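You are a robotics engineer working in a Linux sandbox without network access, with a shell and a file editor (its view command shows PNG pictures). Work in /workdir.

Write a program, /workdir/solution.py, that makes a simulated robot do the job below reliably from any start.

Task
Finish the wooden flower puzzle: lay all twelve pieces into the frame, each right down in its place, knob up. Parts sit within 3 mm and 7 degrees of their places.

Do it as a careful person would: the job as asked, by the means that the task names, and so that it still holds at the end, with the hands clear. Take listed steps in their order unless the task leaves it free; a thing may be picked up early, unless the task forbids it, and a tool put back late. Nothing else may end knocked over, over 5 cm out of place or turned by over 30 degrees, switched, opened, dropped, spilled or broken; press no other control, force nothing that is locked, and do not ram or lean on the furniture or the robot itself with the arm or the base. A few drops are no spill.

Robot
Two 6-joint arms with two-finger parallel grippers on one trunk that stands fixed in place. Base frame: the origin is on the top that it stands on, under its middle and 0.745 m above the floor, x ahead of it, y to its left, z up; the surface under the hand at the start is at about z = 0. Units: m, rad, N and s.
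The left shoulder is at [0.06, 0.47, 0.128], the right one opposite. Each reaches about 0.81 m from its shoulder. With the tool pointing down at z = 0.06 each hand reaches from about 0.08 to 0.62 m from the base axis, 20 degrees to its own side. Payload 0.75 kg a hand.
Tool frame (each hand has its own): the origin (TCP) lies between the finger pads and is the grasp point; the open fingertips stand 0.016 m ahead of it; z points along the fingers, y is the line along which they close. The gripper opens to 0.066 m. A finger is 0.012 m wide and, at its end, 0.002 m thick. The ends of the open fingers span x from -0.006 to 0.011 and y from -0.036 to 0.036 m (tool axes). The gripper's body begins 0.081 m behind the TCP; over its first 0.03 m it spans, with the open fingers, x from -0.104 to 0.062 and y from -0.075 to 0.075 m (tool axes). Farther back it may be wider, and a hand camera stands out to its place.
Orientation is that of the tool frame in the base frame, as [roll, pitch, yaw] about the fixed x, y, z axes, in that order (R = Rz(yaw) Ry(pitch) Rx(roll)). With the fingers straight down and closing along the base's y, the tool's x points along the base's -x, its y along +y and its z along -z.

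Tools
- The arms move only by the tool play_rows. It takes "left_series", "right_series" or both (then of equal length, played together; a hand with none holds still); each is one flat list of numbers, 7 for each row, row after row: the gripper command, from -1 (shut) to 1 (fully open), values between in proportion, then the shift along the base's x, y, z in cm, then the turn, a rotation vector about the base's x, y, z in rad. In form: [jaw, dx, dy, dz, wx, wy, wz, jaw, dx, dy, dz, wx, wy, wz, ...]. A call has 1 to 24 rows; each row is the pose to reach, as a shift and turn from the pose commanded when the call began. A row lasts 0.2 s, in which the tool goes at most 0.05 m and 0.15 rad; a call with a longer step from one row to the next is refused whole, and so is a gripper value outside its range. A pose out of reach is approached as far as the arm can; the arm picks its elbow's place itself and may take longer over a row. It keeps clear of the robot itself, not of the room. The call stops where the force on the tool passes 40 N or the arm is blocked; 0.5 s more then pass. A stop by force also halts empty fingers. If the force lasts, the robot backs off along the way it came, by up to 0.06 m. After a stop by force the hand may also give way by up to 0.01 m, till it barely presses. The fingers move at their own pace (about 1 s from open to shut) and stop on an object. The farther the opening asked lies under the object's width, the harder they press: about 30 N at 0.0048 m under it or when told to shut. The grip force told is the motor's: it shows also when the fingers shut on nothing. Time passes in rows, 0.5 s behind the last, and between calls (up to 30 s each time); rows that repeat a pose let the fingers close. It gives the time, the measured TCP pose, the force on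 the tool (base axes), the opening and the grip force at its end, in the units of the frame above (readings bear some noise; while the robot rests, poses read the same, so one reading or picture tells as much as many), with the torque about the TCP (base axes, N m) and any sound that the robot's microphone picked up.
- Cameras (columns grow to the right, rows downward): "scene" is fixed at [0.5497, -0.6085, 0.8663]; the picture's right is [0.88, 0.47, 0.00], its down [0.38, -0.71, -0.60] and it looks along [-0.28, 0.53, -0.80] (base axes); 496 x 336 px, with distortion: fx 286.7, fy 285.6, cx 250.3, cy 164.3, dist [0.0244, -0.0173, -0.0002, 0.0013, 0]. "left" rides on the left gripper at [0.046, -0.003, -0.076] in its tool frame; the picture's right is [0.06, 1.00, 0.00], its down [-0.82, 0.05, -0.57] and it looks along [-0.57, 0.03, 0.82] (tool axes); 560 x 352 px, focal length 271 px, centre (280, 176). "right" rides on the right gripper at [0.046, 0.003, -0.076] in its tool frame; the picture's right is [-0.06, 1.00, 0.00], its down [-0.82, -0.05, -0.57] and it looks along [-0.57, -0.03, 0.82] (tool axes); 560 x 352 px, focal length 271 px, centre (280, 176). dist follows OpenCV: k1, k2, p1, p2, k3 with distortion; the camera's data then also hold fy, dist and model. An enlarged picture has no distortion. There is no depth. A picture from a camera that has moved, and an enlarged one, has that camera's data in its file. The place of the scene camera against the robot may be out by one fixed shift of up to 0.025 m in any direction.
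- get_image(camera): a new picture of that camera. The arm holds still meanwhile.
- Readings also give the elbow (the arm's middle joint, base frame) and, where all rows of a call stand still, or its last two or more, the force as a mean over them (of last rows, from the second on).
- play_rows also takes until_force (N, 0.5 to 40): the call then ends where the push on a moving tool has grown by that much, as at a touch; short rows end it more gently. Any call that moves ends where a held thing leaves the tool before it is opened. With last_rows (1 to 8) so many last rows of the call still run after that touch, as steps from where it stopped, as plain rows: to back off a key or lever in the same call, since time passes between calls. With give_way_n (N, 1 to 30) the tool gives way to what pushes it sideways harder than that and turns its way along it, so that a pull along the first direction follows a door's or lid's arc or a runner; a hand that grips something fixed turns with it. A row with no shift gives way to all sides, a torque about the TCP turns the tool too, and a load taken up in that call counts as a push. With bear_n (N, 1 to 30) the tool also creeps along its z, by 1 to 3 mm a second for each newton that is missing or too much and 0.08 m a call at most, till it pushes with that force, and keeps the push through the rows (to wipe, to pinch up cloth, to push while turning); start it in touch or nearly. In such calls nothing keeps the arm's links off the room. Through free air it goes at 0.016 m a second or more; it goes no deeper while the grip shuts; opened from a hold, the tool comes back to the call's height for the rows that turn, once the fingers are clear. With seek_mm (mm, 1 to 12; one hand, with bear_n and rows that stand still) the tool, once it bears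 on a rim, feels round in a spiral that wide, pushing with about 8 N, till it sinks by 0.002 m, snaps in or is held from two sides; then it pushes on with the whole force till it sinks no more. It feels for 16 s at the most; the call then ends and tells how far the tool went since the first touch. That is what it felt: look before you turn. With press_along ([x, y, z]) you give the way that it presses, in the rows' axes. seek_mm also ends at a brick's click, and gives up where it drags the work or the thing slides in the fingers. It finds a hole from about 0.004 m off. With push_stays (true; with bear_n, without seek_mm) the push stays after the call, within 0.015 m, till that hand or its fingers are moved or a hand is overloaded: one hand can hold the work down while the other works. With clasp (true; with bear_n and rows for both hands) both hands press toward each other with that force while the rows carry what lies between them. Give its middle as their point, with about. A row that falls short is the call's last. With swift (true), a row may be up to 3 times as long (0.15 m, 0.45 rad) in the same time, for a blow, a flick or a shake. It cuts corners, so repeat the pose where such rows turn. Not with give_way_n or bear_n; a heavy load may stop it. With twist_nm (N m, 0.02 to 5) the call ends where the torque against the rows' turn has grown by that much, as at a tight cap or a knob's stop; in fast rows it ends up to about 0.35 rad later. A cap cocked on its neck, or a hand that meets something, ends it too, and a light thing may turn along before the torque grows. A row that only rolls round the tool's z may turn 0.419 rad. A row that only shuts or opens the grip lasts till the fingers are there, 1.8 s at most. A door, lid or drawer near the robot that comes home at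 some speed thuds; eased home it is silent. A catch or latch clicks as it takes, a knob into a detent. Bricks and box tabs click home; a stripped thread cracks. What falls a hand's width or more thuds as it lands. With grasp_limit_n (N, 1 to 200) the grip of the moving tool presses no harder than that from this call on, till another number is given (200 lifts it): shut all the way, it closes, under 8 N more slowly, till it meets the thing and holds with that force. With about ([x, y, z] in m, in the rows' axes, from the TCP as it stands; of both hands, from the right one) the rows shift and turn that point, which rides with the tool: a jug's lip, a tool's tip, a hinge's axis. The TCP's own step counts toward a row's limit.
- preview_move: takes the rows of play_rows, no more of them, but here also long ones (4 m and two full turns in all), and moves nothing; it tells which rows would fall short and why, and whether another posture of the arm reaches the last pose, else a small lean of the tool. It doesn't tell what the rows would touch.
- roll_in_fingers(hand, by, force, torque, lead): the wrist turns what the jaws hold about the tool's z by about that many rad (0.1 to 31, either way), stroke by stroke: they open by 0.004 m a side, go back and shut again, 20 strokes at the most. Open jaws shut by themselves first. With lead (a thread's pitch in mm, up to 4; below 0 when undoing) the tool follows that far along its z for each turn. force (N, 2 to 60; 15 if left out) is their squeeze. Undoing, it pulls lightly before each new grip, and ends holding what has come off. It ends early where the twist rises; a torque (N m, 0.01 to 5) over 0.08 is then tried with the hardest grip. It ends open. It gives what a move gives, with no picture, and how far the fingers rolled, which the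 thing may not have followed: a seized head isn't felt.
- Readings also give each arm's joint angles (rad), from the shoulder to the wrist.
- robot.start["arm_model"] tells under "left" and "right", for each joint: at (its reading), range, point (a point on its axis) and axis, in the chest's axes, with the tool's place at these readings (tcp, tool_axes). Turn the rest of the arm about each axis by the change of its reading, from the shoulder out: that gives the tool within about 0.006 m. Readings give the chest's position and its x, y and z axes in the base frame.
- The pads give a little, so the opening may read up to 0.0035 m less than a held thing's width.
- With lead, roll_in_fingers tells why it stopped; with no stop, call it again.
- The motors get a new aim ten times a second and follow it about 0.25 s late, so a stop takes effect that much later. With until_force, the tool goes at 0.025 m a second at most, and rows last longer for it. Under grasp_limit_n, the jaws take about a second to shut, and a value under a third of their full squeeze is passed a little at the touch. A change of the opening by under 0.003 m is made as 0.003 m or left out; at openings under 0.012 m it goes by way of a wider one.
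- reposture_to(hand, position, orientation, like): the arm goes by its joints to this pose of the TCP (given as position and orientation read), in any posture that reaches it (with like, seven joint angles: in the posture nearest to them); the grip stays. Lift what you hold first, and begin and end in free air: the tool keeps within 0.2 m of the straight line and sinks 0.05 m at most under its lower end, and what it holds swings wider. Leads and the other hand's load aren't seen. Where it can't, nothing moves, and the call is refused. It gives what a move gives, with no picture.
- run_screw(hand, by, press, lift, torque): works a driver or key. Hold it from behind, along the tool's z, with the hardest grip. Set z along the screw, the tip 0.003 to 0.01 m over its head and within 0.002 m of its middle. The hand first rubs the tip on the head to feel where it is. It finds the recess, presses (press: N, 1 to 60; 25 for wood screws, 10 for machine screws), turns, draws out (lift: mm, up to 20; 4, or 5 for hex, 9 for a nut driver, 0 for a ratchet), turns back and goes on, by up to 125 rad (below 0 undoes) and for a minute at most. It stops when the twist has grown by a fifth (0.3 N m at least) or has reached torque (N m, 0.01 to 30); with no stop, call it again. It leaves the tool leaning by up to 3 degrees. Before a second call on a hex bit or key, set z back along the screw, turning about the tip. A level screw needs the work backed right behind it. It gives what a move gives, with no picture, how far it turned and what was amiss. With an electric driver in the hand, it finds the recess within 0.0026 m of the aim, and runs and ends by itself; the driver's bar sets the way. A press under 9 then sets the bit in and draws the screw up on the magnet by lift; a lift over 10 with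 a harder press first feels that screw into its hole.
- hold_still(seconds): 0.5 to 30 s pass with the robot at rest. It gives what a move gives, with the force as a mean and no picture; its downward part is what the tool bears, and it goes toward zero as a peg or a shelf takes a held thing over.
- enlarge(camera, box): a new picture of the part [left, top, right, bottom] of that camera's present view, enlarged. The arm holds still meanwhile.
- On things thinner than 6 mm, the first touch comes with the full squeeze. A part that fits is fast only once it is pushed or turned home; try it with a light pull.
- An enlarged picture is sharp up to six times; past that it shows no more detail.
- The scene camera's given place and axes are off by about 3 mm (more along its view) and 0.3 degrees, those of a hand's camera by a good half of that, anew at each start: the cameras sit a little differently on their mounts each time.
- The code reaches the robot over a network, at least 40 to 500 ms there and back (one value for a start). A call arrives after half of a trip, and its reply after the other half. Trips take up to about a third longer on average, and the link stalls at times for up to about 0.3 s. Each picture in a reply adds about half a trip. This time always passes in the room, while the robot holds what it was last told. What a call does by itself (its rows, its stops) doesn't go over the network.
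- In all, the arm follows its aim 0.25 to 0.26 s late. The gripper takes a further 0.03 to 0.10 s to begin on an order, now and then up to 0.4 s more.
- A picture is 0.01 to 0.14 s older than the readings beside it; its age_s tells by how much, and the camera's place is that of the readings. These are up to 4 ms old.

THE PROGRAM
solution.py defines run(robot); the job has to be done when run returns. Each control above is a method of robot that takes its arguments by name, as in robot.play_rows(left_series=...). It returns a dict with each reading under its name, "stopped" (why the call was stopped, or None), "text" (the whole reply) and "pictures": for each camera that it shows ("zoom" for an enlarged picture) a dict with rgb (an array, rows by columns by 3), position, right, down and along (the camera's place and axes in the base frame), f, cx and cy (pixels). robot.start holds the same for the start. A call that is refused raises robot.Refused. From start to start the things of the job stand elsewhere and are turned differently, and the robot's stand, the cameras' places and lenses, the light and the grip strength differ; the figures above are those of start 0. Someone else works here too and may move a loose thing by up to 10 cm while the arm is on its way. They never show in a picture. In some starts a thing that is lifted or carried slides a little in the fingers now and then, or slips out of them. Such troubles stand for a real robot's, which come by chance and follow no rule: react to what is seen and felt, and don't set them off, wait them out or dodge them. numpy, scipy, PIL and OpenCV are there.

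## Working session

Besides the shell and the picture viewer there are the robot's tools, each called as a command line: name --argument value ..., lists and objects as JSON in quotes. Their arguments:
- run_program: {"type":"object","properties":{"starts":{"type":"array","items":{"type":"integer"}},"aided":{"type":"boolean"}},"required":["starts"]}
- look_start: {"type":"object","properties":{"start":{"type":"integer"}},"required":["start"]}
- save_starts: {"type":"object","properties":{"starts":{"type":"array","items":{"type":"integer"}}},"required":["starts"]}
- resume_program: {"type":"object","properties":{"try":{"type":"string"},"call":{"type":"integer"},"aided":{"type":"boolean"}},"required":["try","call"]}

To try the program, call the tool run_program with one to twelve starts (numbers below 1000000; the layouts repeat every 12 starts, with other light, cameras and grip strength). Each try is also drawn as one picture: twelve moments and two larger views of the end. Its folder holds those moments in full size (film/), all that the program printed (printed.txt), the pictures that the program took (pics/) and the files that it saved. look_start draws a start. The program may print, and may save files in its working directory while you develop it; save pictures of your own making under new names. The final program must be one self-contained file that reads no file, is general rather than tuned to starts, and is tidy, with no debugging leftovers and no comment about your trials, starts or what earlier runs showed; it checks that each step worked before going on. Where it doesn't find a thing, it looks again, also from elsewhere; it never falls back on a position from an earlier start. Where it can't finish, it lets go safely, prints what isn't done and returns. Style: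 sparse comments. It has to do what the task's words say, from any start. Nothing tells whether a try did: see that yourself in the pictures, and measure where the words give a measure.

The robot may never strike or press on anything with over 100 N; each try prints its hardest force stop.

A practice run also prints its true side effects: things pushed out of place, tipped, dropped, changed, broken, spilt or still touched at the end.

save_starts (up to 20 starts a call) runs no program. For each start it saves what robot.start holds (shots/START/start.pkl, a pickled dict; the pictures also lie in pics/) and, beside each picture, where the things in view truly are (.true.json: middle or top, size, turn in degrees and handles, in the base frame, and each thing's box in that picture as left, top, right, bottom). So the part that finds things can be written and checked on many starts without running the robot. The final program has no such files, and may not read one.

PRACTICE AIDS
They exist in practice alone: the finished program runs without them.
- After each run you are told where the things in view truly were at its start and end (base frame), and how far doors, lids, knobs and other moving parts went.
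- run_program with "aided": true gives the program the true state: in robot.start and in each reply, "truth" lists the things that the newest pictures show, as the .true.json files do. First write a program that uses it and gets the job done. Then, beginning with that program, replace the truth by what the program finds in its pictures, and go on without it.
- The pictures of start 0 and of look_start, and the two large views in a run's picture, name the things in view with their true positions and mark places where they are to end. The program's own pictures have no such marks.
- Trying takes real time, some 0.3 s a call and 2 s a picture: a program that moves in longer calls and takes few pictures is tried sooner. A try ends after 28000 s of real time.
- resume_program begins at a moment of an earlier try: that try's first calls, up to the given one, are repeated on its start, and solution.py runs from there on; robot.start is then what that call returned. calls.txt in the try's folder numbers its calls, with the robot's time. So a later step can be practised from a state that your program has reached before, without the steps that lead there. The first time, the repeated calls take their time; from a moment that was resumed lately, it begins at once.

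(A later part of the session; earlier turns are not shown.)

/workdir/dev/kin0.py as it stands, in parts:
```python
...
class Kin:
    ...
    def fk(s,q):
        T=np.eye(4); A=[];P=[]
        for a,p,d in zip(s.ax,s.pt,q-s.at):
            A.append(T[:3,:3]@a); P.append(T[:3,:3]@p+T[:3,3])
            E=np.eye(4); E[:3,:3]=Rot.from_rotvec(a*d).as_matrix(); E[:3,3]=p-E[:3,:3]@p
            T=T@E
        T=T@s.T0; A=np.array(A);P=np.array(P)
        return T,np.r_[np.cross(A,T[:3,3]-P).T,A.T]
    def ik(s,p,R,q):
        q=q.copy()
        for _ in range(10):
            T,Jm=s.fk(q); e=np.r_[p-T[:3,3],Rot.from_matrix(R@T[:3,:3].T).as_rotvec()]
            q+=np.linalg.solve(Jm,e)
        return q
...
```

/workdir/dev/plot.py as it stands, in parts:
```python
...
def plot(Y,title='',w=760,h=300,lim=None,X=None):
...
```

View /workdir/pics/a.png

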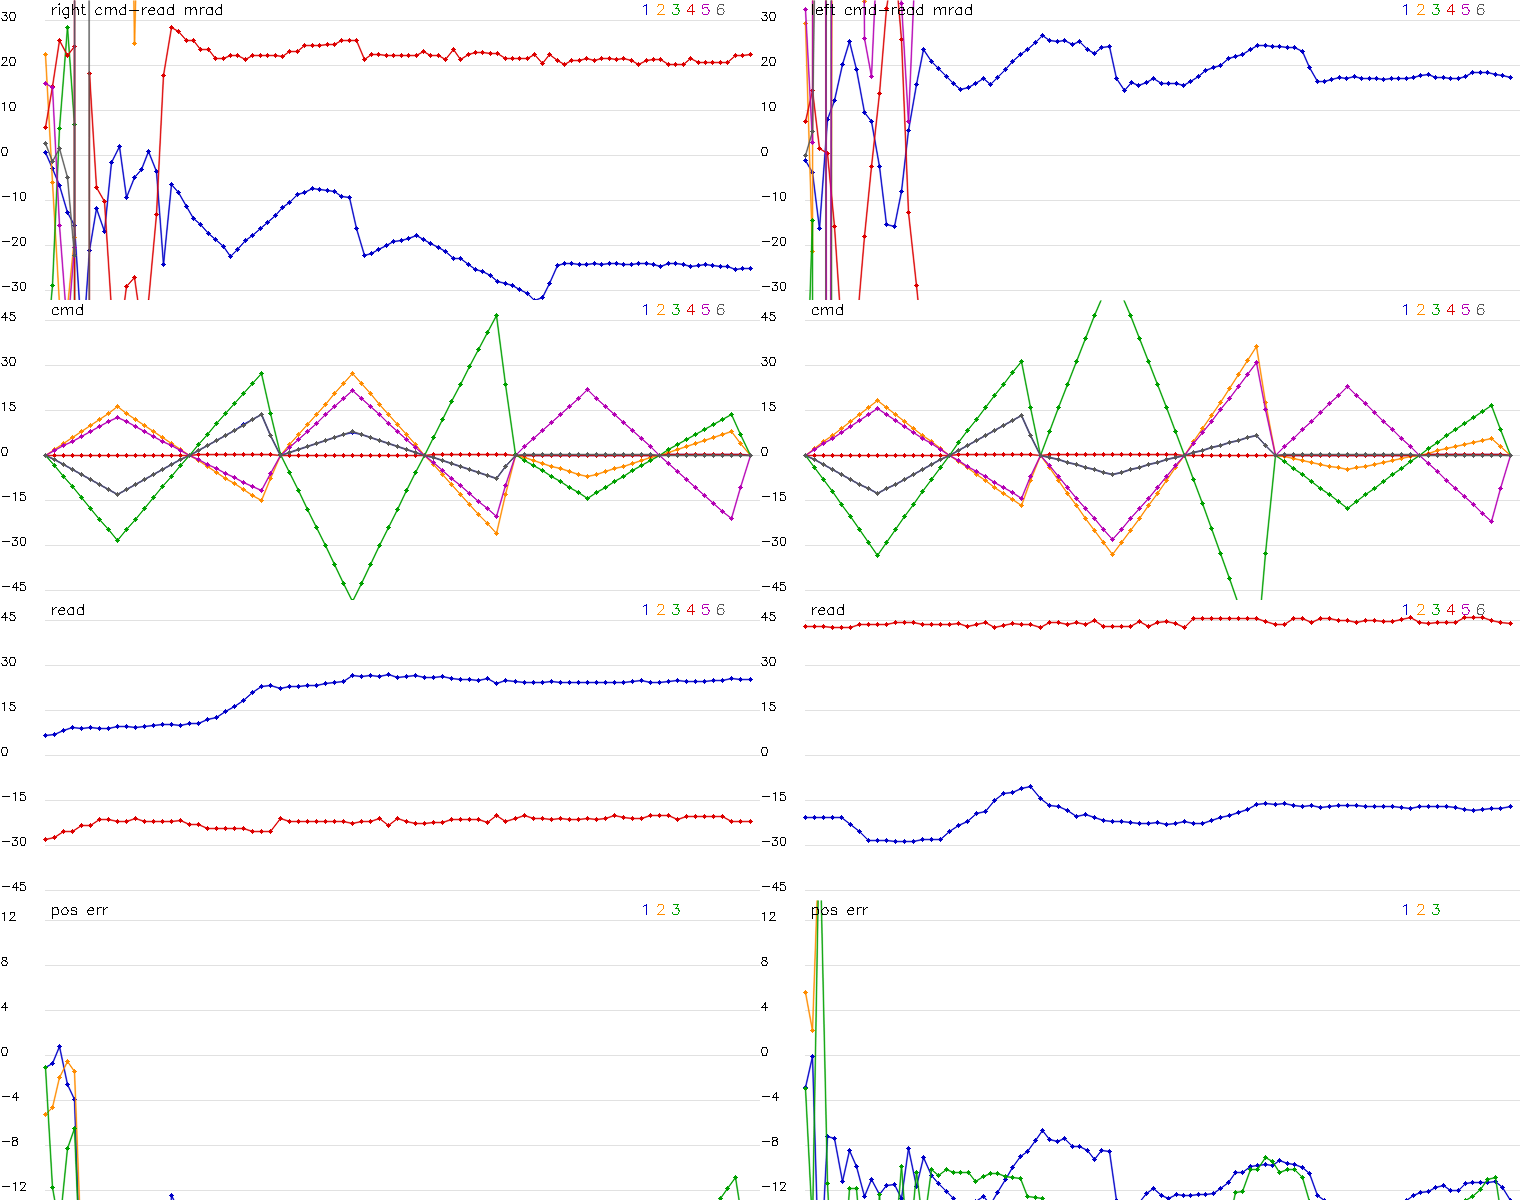

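```bash
cd /workdir; python3 - <<'EOF'
import sys; sys.path.insert(0,'/workdir/dev')
from kin0 import *
start,log=pickle.load(open(f'/workdir/runs/006_start11/log.pkl','rb'))
side='right'
for e in log[:19]:
    p=np.array(e['r'][side+'_position']);R=Rot.from_euler('xyz',e['r'][side+'_orientation']).as_matrix()
    print(e['p']*1e3,(p-e['p'])*1e3,Rot.from_matrix(R@e['R'].T).as_rotvec()*1e3,e['r'][side+'_joint angles'],e['r']['time'],e['r']['stopped'], [l for l in e['r']['text'].split('\n') if not l.startswith(('left','right','chest','time'))])
EOF
```

```text
[324.42  33.06  60.  ] [-1.12 -5.26 -1.1 ] [-9.49 -1.79  1.08] [1.059, 0.864, 0.0, 0.771, 0.072, 1.522, 1.056] 4.2 None []
[313.8   18.32  60.  ] [ -0.8   -4.62 -11.8 ] [-24.66  -4.21   3.97] [1.1, 0.794, 0.0, 0.939, -0.028, 1.438, 1.597] 6.1 None []
[266.31   9.42 150.  ] [  0.79  -2.02 -15.3 ] [-49.21  -6.34   6.34] [1.169, 0.707, 0.0, 0.81, -0.021, 1.721, 2.162] 8.0 None []
[299.38 -26.58 100.  ] [-2.58 -0.62 -8.3 ] [-49.6    0.16   9.08] [1.107, 0.621, 0.0, 1.107, -0.066, 1.499, 2.602] 10.0 None []
[287.41 -49.52  60.  ] [-3.91 -1.48 -6.5 ] [-38.25  -6.83   0.61] [1.105, 0.529, 0.0, 1.396, -0.058, 1.264, 2.121] 11.9 None []
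[380.69  34.4  150.  ] [-24.69 -20.1  -23.5 ] [ -29.92  -17.91 -109.25] [1.019, 1.004, 0.0, 0.272, 0.007, 1.887, 1.63] 13.8 None []
[296.23 -61.72  70.  ] [-20.03 -22.18 -21.8 ] [   0.43  -11.63 -120.59] [1.052, 0.37, 0.0, 1.681, 0.021, 1.03, 1.161] 16.0 None []
[337.82  12.2  150.  ] [-20.52 -23.   -20.5 ] [  16.03  -12.43 -116.49] [1.077, 0.674, 0.0, 0.887, -0.044, 1.618, 0.689] 18.0 None []
[267.75 -17.57 150.  ] [-20.35 -20.93 -25.4 ] [   7.95   17.71 -119.11] [1.171, 0.372, 0.0, 1.407, -0.023, 1.3, 0.297] 19.9 None []
[365.32  -9.85  70.  ] [-24.62 -24.15 -19.5 ] [  15.41   37.13 -108.7 ] [0.998, 0.616, 0.0, 1.255, 0.003, 1.222, -0.394] 21.8 None []
[324.14 -19.69 150.  ] [-21.74 -22.71 -31.5 ] [ -23.06   66.84 -114.28] [1.031, 0.476, 0.0, 1.26, 0.058, 1.381, -0.86] 23.7 None []
[344.99  13.45 150.  ] [-25.69 -21.25 -20.4 ] [ -23.33   52.99 -107.15] [1.031, 0.642, 0.0, 0.941, 0.073, 1.546, -1.361] 25.6 None []
[285.96 -71.21  60.  ] [-20.06 -22.19 -20.3 ] [ -30.19   50.81 -116.8 ] [1.073, 0.367, 0.0, 1.717, -0.01, 1.035, -1.806] 27.6 None []
[319.63 -48.11 150.  ] [-24.93 -22.19 -19.2 ] [-13.09  55.66 -96.63] [0.995, 0.375, 0.0, 1.382, 0.105, 1.37, -1.176] 29.9 None []
[349.39  19.27 150.  ] [-21.69 -24.77 -20.7 ] [  11.05   36.78 -103.55] [1.035, 0.644, 0.0, 0.939, 0.033, 1.517, -0.363] 32.2 None []
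[359.61  34.64  70.  ] [-19.61 -24.24 -18.7 ] [  22.74    9.77 -105.99] [1.044, 0.749, 0.0, 1.011, 0.0, 1.314, 0.4] 34.5 None []
[370.37 -30.27 100.  ] [-24.67 -20.13 -28.5 ] [  0.41 -14.96 -99.49] [1.009, 0.578, 0.0, 1.251, -0.096, 1.297, 1.134] 36.8 None []
[323. -21.  60.] [-12.5 -25.2 -18.4] [   1.73  -30.18 -123.53] [1.047, 0.56, 0.0, 1.382, -0.026, 1.183, 1.182] 38.4 None []
[324. -21.  60.] [-13.7 -25.1 -18.5] [   3.73  -30.31 -123.5 ] [1.047, 0.56, 0.0, 1.384, -0.026, 1.183, 1.182] 39.3 None []
```

```bash
cd /workdir; python3 - <<'EOF'
import sys; sys.path.insert(0,'/workdir/dev')
from kin0 import *; from plot import *
start,log=pickle.load(open(f'/workdir/runs/006_start11/log.pkl','rb'))
print(log[5]['r']['text'][-900:])
cols=[]
for st,side in ((11,'right'),(0,'left')):
    start,log=pickle.load(open(f'/workdir/runs/006_start{st}/log.pkl','rb'))
    K=Kin(start,side); Q=[];C=[];E=[];TQ=[]
    L=[e for e in log if e['side']==side and e['tag']=='step']
    p0=np.array(L[0]['r'][side+'_position']);R0=Rot.from_euler('xyz',L[0]['r'][side+'_orientation']).as_matrix()
    for e in L:
        q=np.array(e['r'][side+'_joint angles'])[J]
        p=np.array(e['r'][side+'_position']);R=Rot.from_euler('xyz',e['r'][side+'_orientation']).as_matrix()
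        qr=K.ik(p,R,q); qc=K.ik(e['p']-L[0]['p']+p0,R0,q)
        Q.append(qr);C.append(qc);E.append(np.r_[p-p0,e['p']-L[0]['p']])
        TQ.append(K.fk(q)[1].T@np.r_[e['r'][side+'_wrist_force'],e['r'][side+'_ft_torque']])
    Q,C,E=np.array(Q)*1e3,np.array(C)*1e3,np.array(E)*1e3
    cols.append(np.vstack([plot(C-Q,side+' cmd-read mrad',lim=(-30,30)),plot(C-C[0],'cmd',lim=(-45,45)),plot(Q-Q[0],'read',lim=(-45,45)),plot(E,'pos, cmd',lim=(-12,12)),plot(TQ,'torque')]))
cv2.imwrite('/workdir/pics/a.png',np.hstack(cols))
EOF
```

```text
tion: [0.2797, 0.4193, 0.2227]
left_orientation: [-3.135, 0.002, -3.141]
left_wrist_force: [3.6, -1.5, 0.6]
left_ft_torque: [0.03, 0.0, 0.08]
left_gripper_width: 0.066
left_grasp_force: 0.1
left_joint angles: [0.222, -0.445, 0.0, 2.021, 0.007, 1.562, 0.22]
left_elbow: [-0.013, 0.486, 0.4251]
right_position: [0.356, 0.0143, 0.1265]
right_orientation: [-3.119, -0.005, 2.532]
right_wrist_force: [-4.1, -6.1, -1.5]
right_ft_torque: [0.05, -0.03, -0.1]
right_gripper_width: 0.066
right_grasp_force: 0.2
right_joint angles: [1.019, 1.004, 0.0, 0.272, 0.007, 1.887, 1.63]
right_elbow: [0.2089, -0.2272, 0.2389]
right hand out of reach, approached as far as the arm can: row 4 (row 4: the arm is stretched; short by 0.035 m and 0.105 rad)
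right joints allow a turn about the tool's z of: [1.396, -4.538]
chest position: [0.0, -0.0001, 0.128]
chest axes: [[1.0, 0.0, 0.0], [0.0, 1.0, 0.0], [0.0, 0.0, 1.0]]
```

View /workdir/pics/a.png

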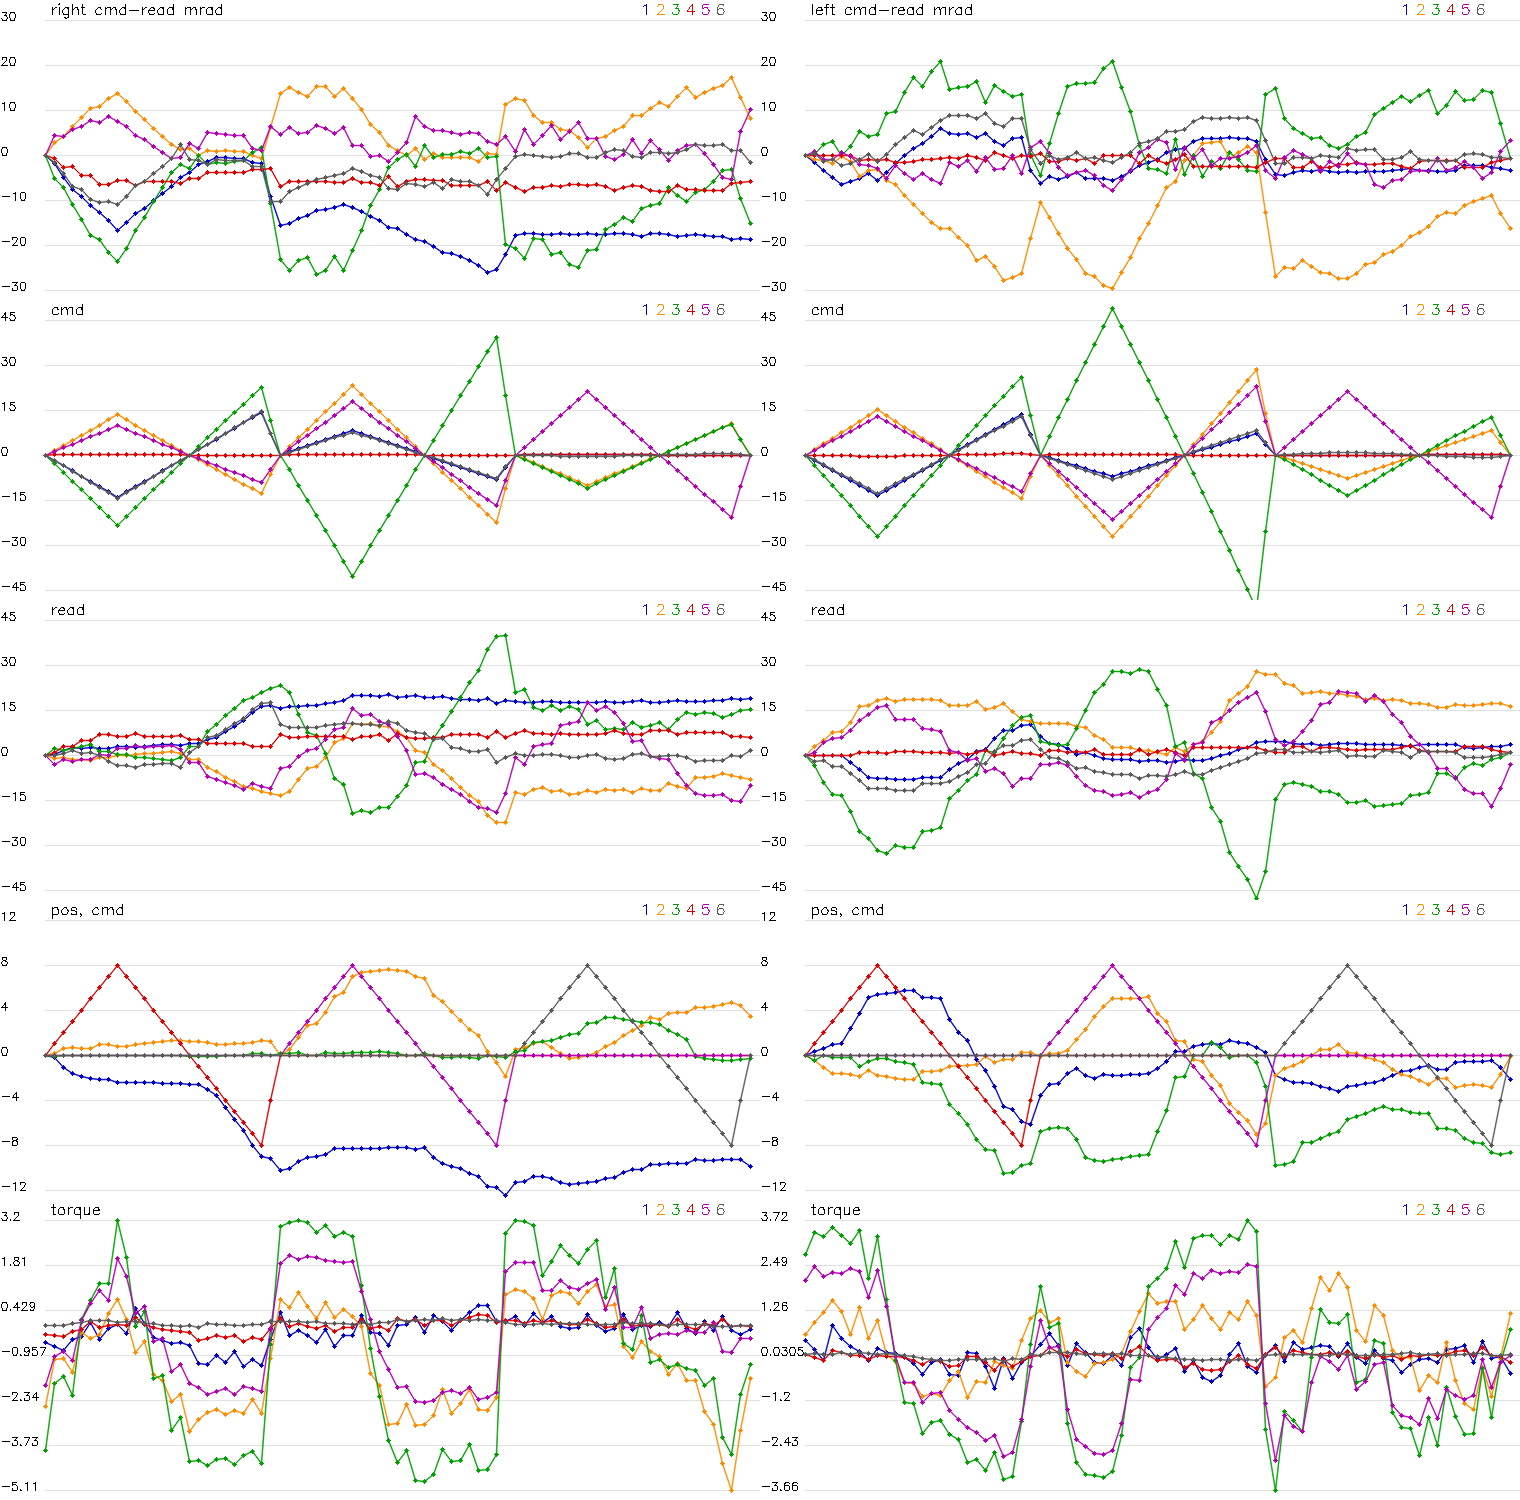

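```bash
cd /workdir; cat > dev/v0.py <<'EOF'
import cv2, numpy as np
from scipy.spatial.transform import Rotation as Rot
np.set_printoptions(precision=2,suppress=True,linewidth=170)

def pose(t=(0,0,0), w=(0,0,0)):
    T=np.eye(4); T[:3,:3]=cv2.Rodrigues(np.array(w,float))[0]; T[:3,3]=t; return T
def inv(T):
    I=np.eye(4); I[:3,:3]=T[:3,:3].T; I[:3,3]=-T[:3,:3].T@T[:3,3]; return I
def apply(T,P): return P@T[:3,:3].T+T[:3,3]
def rotvec(T): return Rot.from_matrix(T[:3,:3]).as_rotvec()
def vec(T): return np.r_[T[:3,3],rotvec(T)]
def lift(P,z=0.): P=np.asarray(P,float); return np.c_[P,np.full(len(P),z)]
def flat(x,y,deg,z=0): return pose((x,y,z),(0,0,np.radians(deg)))

LEAF_X=np.array([0,.06,.168,.334,.523,.74,1]); LEAF_W=np.array([.208,.559,.86,1,.917,.61,.06])
def leaf(L,W):
    h=np.c_[LEAF_X*L,-LEAF_W*W/2]; return np.r_[h,h[::-1]*[1,-1]]
def polar(r,deg): return np.c_[r*np.cos(np.radians(deg)),r*np.sin(np.radians(deg))]
LOBE=polar(np.array([43.57,50.87,55.55,60.38,55.55,50.87]),np.array([-30,-21.8,-11.8,0,11.8,21.8]))
def put(T,P): return apply(T,lift(P))[:,:2]
import pickle
_,PP=pickle.load(open('/workdir/dev/geo2.pkl','rb'))
RECESS={k:v for k,v in PP.items()}
RECESS['flower']=np.vstack([put(flat(72,36.05,22+60*k),LOBE) for k in range(6)])
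OUTER=np.array([(-140,-105),(140,-105),(140,105),(-140,105.)])
DEPTH=6.
C=lambda *c: np.log(np.array(c,float)+20)
CREAM,PEACH,PINK,FLOOR,WALL,INK,CLOUD,TABLE=C(235,226,212),C(228,180,140),C(232,122,148),C(215,185,130),C(135,100,60),C(90,70,60),C(238,234,224),C(150,152,147)
def wave(x): return -16.8+2.9*np.sin(x*np.pi/20)
def print_colour(P):
    k=np.clip((P[:,1:2]-0)/105,0,1)
    return np.where(P[:,1:2]<wave(P[:,:1]),PINK,CREAM*(1-k)+PEACH*k)
def along(poly,step,closed=True,margin=0.8):
    P,N=[],[]
    for a,b in zip(poly,np.roll(poly,-1,0) if closed else poly[1:]):
        L=np.linalg.norm(b-a)
        if L<2*margin+.3: continue
        t=(b-a)/L; n=max(1,round((L-2*margin)/step))
        for s in margin+(np.arange(n)+.5)*(L-2*margin)/n: P.append(a+t*s); N.append((t[1],-t[0]))
    return np.array(P),np.array(N)
def depth_in(poly,P):
    c=(poly*100).astype('f4'); return np.array([cv2.pointPolygonTest(c,(float(x*100),float(y*100)),True) for x,y in P[:,:2]])/100
class Edges:
    # point, normal (from side a to side b), second point, steps; 'wall': the second step shows only if the wall faces the camera
    def __init__(s): s.rows=[]
    def add(s,tag,P,N,Q,a,mid,b,wall=0,w2=1.):
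        n=len(P); f=lambda c:np.broadcast_to(c,(n,3))
        s.rows.append((P,lift(N),Q,f(a),f(mid),f(b),np.full(n,wall),np.full(n,w2),np.full(n,tag,dtype='U12')))
    def done(s):
        s.P,s.N,s.Q,s.a,s.mid,s.b,s.wall,s.w2,s.tag=(np.concatenate(c) for c in zip(*s.rows)); s.T=np.c_[-s.N[:,1],s.N[:,0],s.N[:,2]]; return s
STEMS=[((-3.7,0),(20,10.7)),((-46,-.3),(-48.8,-17.7)),((-88.5,-36.7),(-85.5,-45)),((-78.2,-59.7),(-69.8,-68.3)),((-18.5,-14),(9.5,-31.5))]
CLOUDS=[(-123.5,90.5,14,4.9),(-106.3,86.3,17,5.8),(106.7,94.8,11.3,3.9),(120.7,90.6,12.8,4.4),(102.7,-69.5,29.7,6.5)]
def frame_model():
    E=Edges()
    P,N=along(OUTER,6); E.add('outer',lift(P),N,lift(P,-18),print_colour(P),WALL,TABLE,1,0.)
    for k,poly in RECESS.items():
        P,N=along(poly,3.5); E.add(k,lift(P),-N,lift(P,-DEPTH),print_colour(P),WALL,FLOOR,1,1.)
    x=np.arange(-138,139,3.); P=np.c_[x,wave(x)]; N=np.c_[-(wave(x+.01)-wave(x))/.01,np.ones(len(x))]; N/=np.linalg.norm(N,axis=1)[:,None]
    ok=np.all([depth_in(p,P)<-3 for p in RECESS.values()],0)
    E.add('wave',lift(P[ok]),N[ok],lift(P[ok]),PINK,CREAM,CREAM)
    for i,st in enumerate(STEMS):
        P,N=along(np.array(st),3,False,2); c=print_colour(P); E.add('stem%d'%i,lift(P-1.05*N),N,lift(P+1.05*N),c,INK,c)
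    for i,(x,y,a,b) in enumerate(CLOUDS):
        t=np.linspace(0,2*np.pi,int(a),endpoint=False); P=np.c_[x+a*np.cos(t),y+b*np.sin(t)]; N=np.c_[np.cos(t)/a,np.sin(t)/b]; N/=np.linalg.norm(N,axis=1)[:,None]
        ok=np.all([np.hypot((P[:,0]-u)/(c+1.5),(P[:,1]-v)/(d+1.5))>1 for u,v,c,d in CLOUDS if u!=x],0); c=print_colour(P[ok])
        E.add('cloud%d'%i,lift(P[ok]),N[ok],lift(P[ok]),CLOUD,c,c)
    return E.done()

class View:
    def __init__(s,pic):
        s.rgb=pic['rgb']; s.f=pic['f']; s.c=np.array([pic['cx'],pic['cy']])-.5
        s.T=np.eye(4); s.T[:3,:3]=Rot.from_matrix(np.array([pic['right'],pic['down'],pic['along']]).T).as_matrix(); s.T[:3,3]=np.array(pic['position'])*1e3
        s.log=np.log(s.rgb.astype('f4')+20); s.blurs={}
        v=cv2.GaussianBlur(s.rgb,(0,0),1).astype(int); k=int(5*s.f/271)|1
        dark=((v.max(2)<95)&(v.max(2)-v.min(2)<22)).astype('u1')
        s.free=1-cv2.dilate(cv2.morphologyEx(dark,cv2.MORPH_OPEN,np.ones((k,k))),np.ones((9,9)))
        s.free[:2]=s.free[-2:]=0; s.free[:,:2]=s.free[:,-2:]=0
    def px(s,X): return s.f*X[...,:2]/np.maximum(X[...,2:],1)+s.c
    def blurred(s,sig):
        if sig not in s.blurs: s.blurs[sig]=cv2.GaussianBlur(s.log,(0,0),sig)
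        return s.blurs[sig]
def sample(img,uv,mode=cv2.INTER_LINEAR):
    uv=np.ascontiguousarray(uv,'f4'); return cv2.remap(img,uv[...,0],uv[...,1],mode,borderMode=cv2.BORDER_REPLICATE)

def responses(view,E,T,reach,sig,use=None):
    X=apply(T,E.P); uv=view.px(X)
    ok=(X[:,2]>30)&(sample(view.free,uv[None],cv2.INTER_NEAREST)[0]>0)
    if use is not None: ok&=use
    i=np.flatnonzero(ok); X,uv=X[i],uv[i]
    if not len(i): return None
    t=view.px(apply(T,E.P[i]+.1*E.T[i]))-uv; t/=np.linalg.norm(t,axis=1)[:,None]
    n=np.c_[t[:,1],-t[:,0]]; n*=np.sign(((view.px(apply(T,E.P[i]+.1*E.N[i]))-uv)*n).sum(1))[:,None]
    gap=((view.px(apply(T,E.Q[i]))-uv)*n).sum(1)
    hidden=(E.wall[i]>0)&(gap<=0); gap=np.maximum(gap,0)
    s1=np.where(hidden[:,None],E.b[i],E.mid[i])-E.a[i]; s2=np.where(hidden[:,None],0,E.b[i]-E.mid[i])*E.w2[i,None]
    h=sig*.6; k=int(np.ceil(reach/h))+1; d=np.arange(-k-1,k+2)*h; img=view.blurred(sig)
    def grad(off):
        q=uv[:,None]+(d+off[:,None])[...,None]*n[:,None]
        p=sample(img,q-t[:,None]*sig*1.2)+sample(img,q+t[:,None]*sig*1.2)
        return (p[:,2:]-p[:,:-2])/(4*h)*sig*2.9
    g1,g2=grad(0*gap),grad(gap)
    ov=np.exp(-gap**2/(2*(1.2*sig)**2))
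    norm=np.sqrt(np.maximum((s1**2).sum(1)+(s2**2).sum(1)+2*ov*(s1*s2).sum(1),.02))
    r=(np.einsum('ndc,nc->nd',g1,s1)+np.einsum('ndc,nc->nd',g2,s2))/norm[:,None]
    r*=sample(view.free,uv[:,None]+d[1:-1,None]*n[:,None],cv2.INTER_NEAREST)
    return i,X,n,d[1:-1],r,norm
def peaks(d,r,norm,width):
    m=r[:,1:-1]; top=(m>r[:,:-2])&(m>=r[:,2:])
    q=np.tanh(m/(.5*norm[:,None]+.05))*top
    j=np.argmax(q/(1+(d[1:-1]/width)**2),1); k=np.arange(len(j))
    a,b,c=r[k,j],r[k,j+1],r[k,j+2]
    return d[j+1]+(d[1]-d[0])*np.clip(.5*(a-c)/np.minimum(a-2*b+c,-1e-9),-1,1),np.clip(q[k,j],0,1)
def fit(view,E,T,stages,use=None,prior=None):
    T0=T
    for reach,sig in stages:
        out=responses(view,E,T,reach,sig,use)
        if out is None: return T,0,None
        i,X,n,d,r,norm=out
        off,q=peaks(d,r,norm,reach)
        nn=np.c_[n,-(n*X[:,:2]).sum(1)/X[:,2]]*view.f/X[:,2:]@T[:3,:3]
        Jm=np.c_[nn,np.cross(E.P[i],nn)]
        L=np.diag(1/np.array(prior if prior is not None else [50,50,50,.3,.3,.3])**2); x0=vec(inv(T)@T0)
        x=np.zeros(6)
        for c in np.geomspace(reach*.7,max(.35,reach*.12),7):
            e=off-Jm@x; w=q**2/(1+(e/c)**2)**2/(.3*sig)**2
            H=Jm.T@(Jm*w[:,None]); x=np.linalg.solve(H+L,Jm.T@(w*off)+L@x0)
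        T=T@pose(x[:3],x[3:]); e=off-Jm@x
    return T,np.mean(q*np.exp(-(e/sig)**2)),dict(i=i,e=e,q=q,H=H,mm=X[:,2]/view.f)
def draw(view,E,T,info=None,Z=2):
    im=cv2.resize(view.rgb[:,:,::-1],None,fx=Z,fy=Z,interpolation=cv2.INTER_CUBIC)
    uv=(view.px(apply(T,E.P))+.5)*Z-.5
    good=np.zeros(len(uv))
    if info: good[info['i']]=np.where((np.abs(info['e'])<.6)&(info['q']>.3),2,1)
    for p,g in zip(uv,good):
        if np.abs(p).max()<5000: cv2.circle(im,tuple(int(v*16) for v in p),20,[(128,128,128),(0,0,255),(255,80,0)][int(g)],-1,cv2.LINE_AA,4)
    return im
def slide(view,E,T,reach,sig,turns,step,use=None):
    best=(-1,T)
    g=np.arange(-reach,reach+1e-6,step); G=np.stack(np.meshgrid(g,g),-1).reshape(-1,2)
    for a in turns:
        Ta=pose(w=(0,0,a))@T
        i,X,n,d,r,norm=responses(view,E,Ta,reach*1.42,sig,use)
        q=np.clip(np.tanh(r/(.5*norm[:,None]+.05)),0,1)
        j=np.rint((n@G.T-d[0])/(d[1]-d[0])).astype(int)
        sc=np.take_along_axis(q,j,1).sum(0); k=sc.argmax()
        if sc[k]>best[0]: best=(sc[k],pose(w=(-G[k,1]/view.f,G[k,0]/view.f,0))@Ta)
    return best[1]
EOF
cat > dev/t1.py <<'EOF'
import sys,time; sys.path.insert(0,'/workdir/dev')
from v0 import *
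E=frame_model(); print(len(E.P))
for st in (11,0):
    start,log=pickle.load(open(f'/workdir/runs/006_start{st}/log.pkl','rb'))
    F=start['truth'][0]; TF=flat(F['centre'][0]*1e3,F['centre'][1]*1e3,F['yaw'],18)
    ims=[]; out=[]
    for e in log:
        if 'pic' not in e: continue
        v=View(e['pic']); T0=inv(v.T)@TF; t=time.time()
        T=slide(v,E,T0,36,2.5,np.radians(np.arange(-8,8.1,2)),2)
        T,sc,info=fit(v,E,T,[(12,2),(8,1.5),(5,1.),(3,.8),(2,.8)])
        Tc=TF@inv(T); D=Tc@inv(v.T)
        e['Tc']=Tc; e['Tr']=v.T; e['sc']=sc; e['info']=info; del e['pic']
        if e['tag']=='pose':
            ims.append(draw(v,E,T,info,1))
            if st==11: print(e['side'],f'{sc:.2f}',len(info['i']),f"{np.median(np.abs(info['e'])):.2f}",Tc[:3,3]-v.T[:3,3],np.degrees(rotvec(D)),f'{time.time()-t:.2f}')
    pickle.dump((start,log),open(f'/workdir/dev/cal{st}.pkl','wb'))
    if st==0: cv2.imwrite('/workdir/pics/a.png',np.vstack([np.hstack(ims[i*3:i*3+3]) for i in range(0,12,3)]))
EOF
python3 dev/t1.py
```

```text
659
right 0.60 257 0.27 [ 6.5   3.06 -8.53] [-4.03 -2.11 -2.53] 0.24
right 0.54 276 0.29 [ 7.13  0.43 -8.49] [-3.45 -2.47 -2.33] 0.21
right 0.61 414 0.28 [ 7.56  0.79 -9.1 ] [-3.46 -2.79 -2.87] 0.19
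right 0.64 284 0.22 [ 6.96 -1.64 -7.21] [-3.44 -2.65 -2.32] 0.13
right 0.59 225 0.28 [ 7.36 -1.9  -7.8 ] [-3.35 -2.43 -1.81] 0.12
right 0.64 302 0.23 [  4.16  -1.86 -27.32] [-6.71  0.09 -3.83] 0.15
right 0.57 269 0.30 [ 6.24 -0.28 -6.31] [-3.45 -1.79 -1.29] 0.13
right 0.66 336 0.24 [ 5.52  5.21 -6.14] [-3.75 -2.42 -2.85] 0.15
right 0.62 496 0.23 [ 4.81  3.72 -5.12] [-3.53 -2.38 -2.16] 0.24
right 0.60 294 0.24 [ 2.54  2.83 -2.03] [-3.88 -1.94 -1.97] 0.14
right 0.63 406 0.18 [ 1.02  3.22 -2.06] [-4.02 -2.2  -2.21] 0.29
right 0.65 406 0.18 [ 0.58  1.79 -2.19] [-3.94 -2.21 -2.63] 0.21
right 0.55 136 0.23 [ 2.03 -1.91 -2.12] [-3.35 -2.11 -1.38] 0.16
right 0.66 408 0.18 [ 0.93  2.09 -1.27] [-4.15 -2.02 -2.1 ] 0.34
right 0.66 330 0.21 [ 1.83  4.75 -3.24] [-3.94 -2.14 -2.75] 0.26
right 0.54 207 0.39 [ 4.77  2.82 -5.39] [-3.72 -1.99 -2.17] 0.17
right 0.65 179 0.25 [ 6.22  1.48 -6.01] [-3.35 -2.11 -1.97] 0.14
left 0.62 159 0.16 [-0.76 -3.97 -1.19] [0.02 0.45 6.4 ] 0.08
left 0.70 409 0.16 [ 0.22 -4.6  -2.05] [ 0.27 -0.29  6.39] 0.20
left 0.69 371 0.19 [ 1.93 -3.77 -1.67] [-0.1  -0.14  6.29] 0.28
left 0.70 376 0.20 [ 2.37 -4.03 -1.88] [-0.09 -0.21  6.24] 0.30
left 0.63 354 0.23 [-0.26 -4.14 -1.48] [0.08 0.27 6.43] 0.26
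left 0.63 253 0.23 [-2.21 -4.02 -1.13] [0.44 0.37 6.55] 0.33
left 0.60 280 0.25 [-3.65 -2.05 -1.68] [ 0.15 -0.04  6.3 ] 0.24
left 0.65 223 0.22 [-4.35 -0.45 -1.99] [-0.31  0.02  6.4 ] 0.13
left 0.68 454 0.24 [-4.52  1.84 -1.69] [-0.11 -0.06  6.53] 0.33
left 0.70 431 0.19 [-4.02  3.62 -0.97] [ 0.53 -0.66  6.48] 0.21
left 0.60 375 0.27 [-1.26  4.93 -1.82] [-0.29 -0.3   6.44] 0.28
left 0.51 218 0.21 [ 0.45  5.1  -1.99] [-0.33 -0.18  6.49] 0.29
left 0.65 246 0.23 [ 3.    3.35 -0.78] [-0.52 -0.58  6.41] 0.43
left 0.69 340 0.18 [-0.02  5.29 -1.47] [-0.36 -0.53  6.4 ] 0.48
left 0.65 357 0.18 [-4.11  3.47 -2.14] [-0.31 -0.22  6.42] 0.43
left 0.69 551 0.17 [-5.17  0.18 -1.42] [ 0.42 -0.35  6.41] 0.60
left 0.64 370 0.23 [-3.91 -2.5  -1.6 ] [ 0.21 -0.17  6.64] 0.27
```

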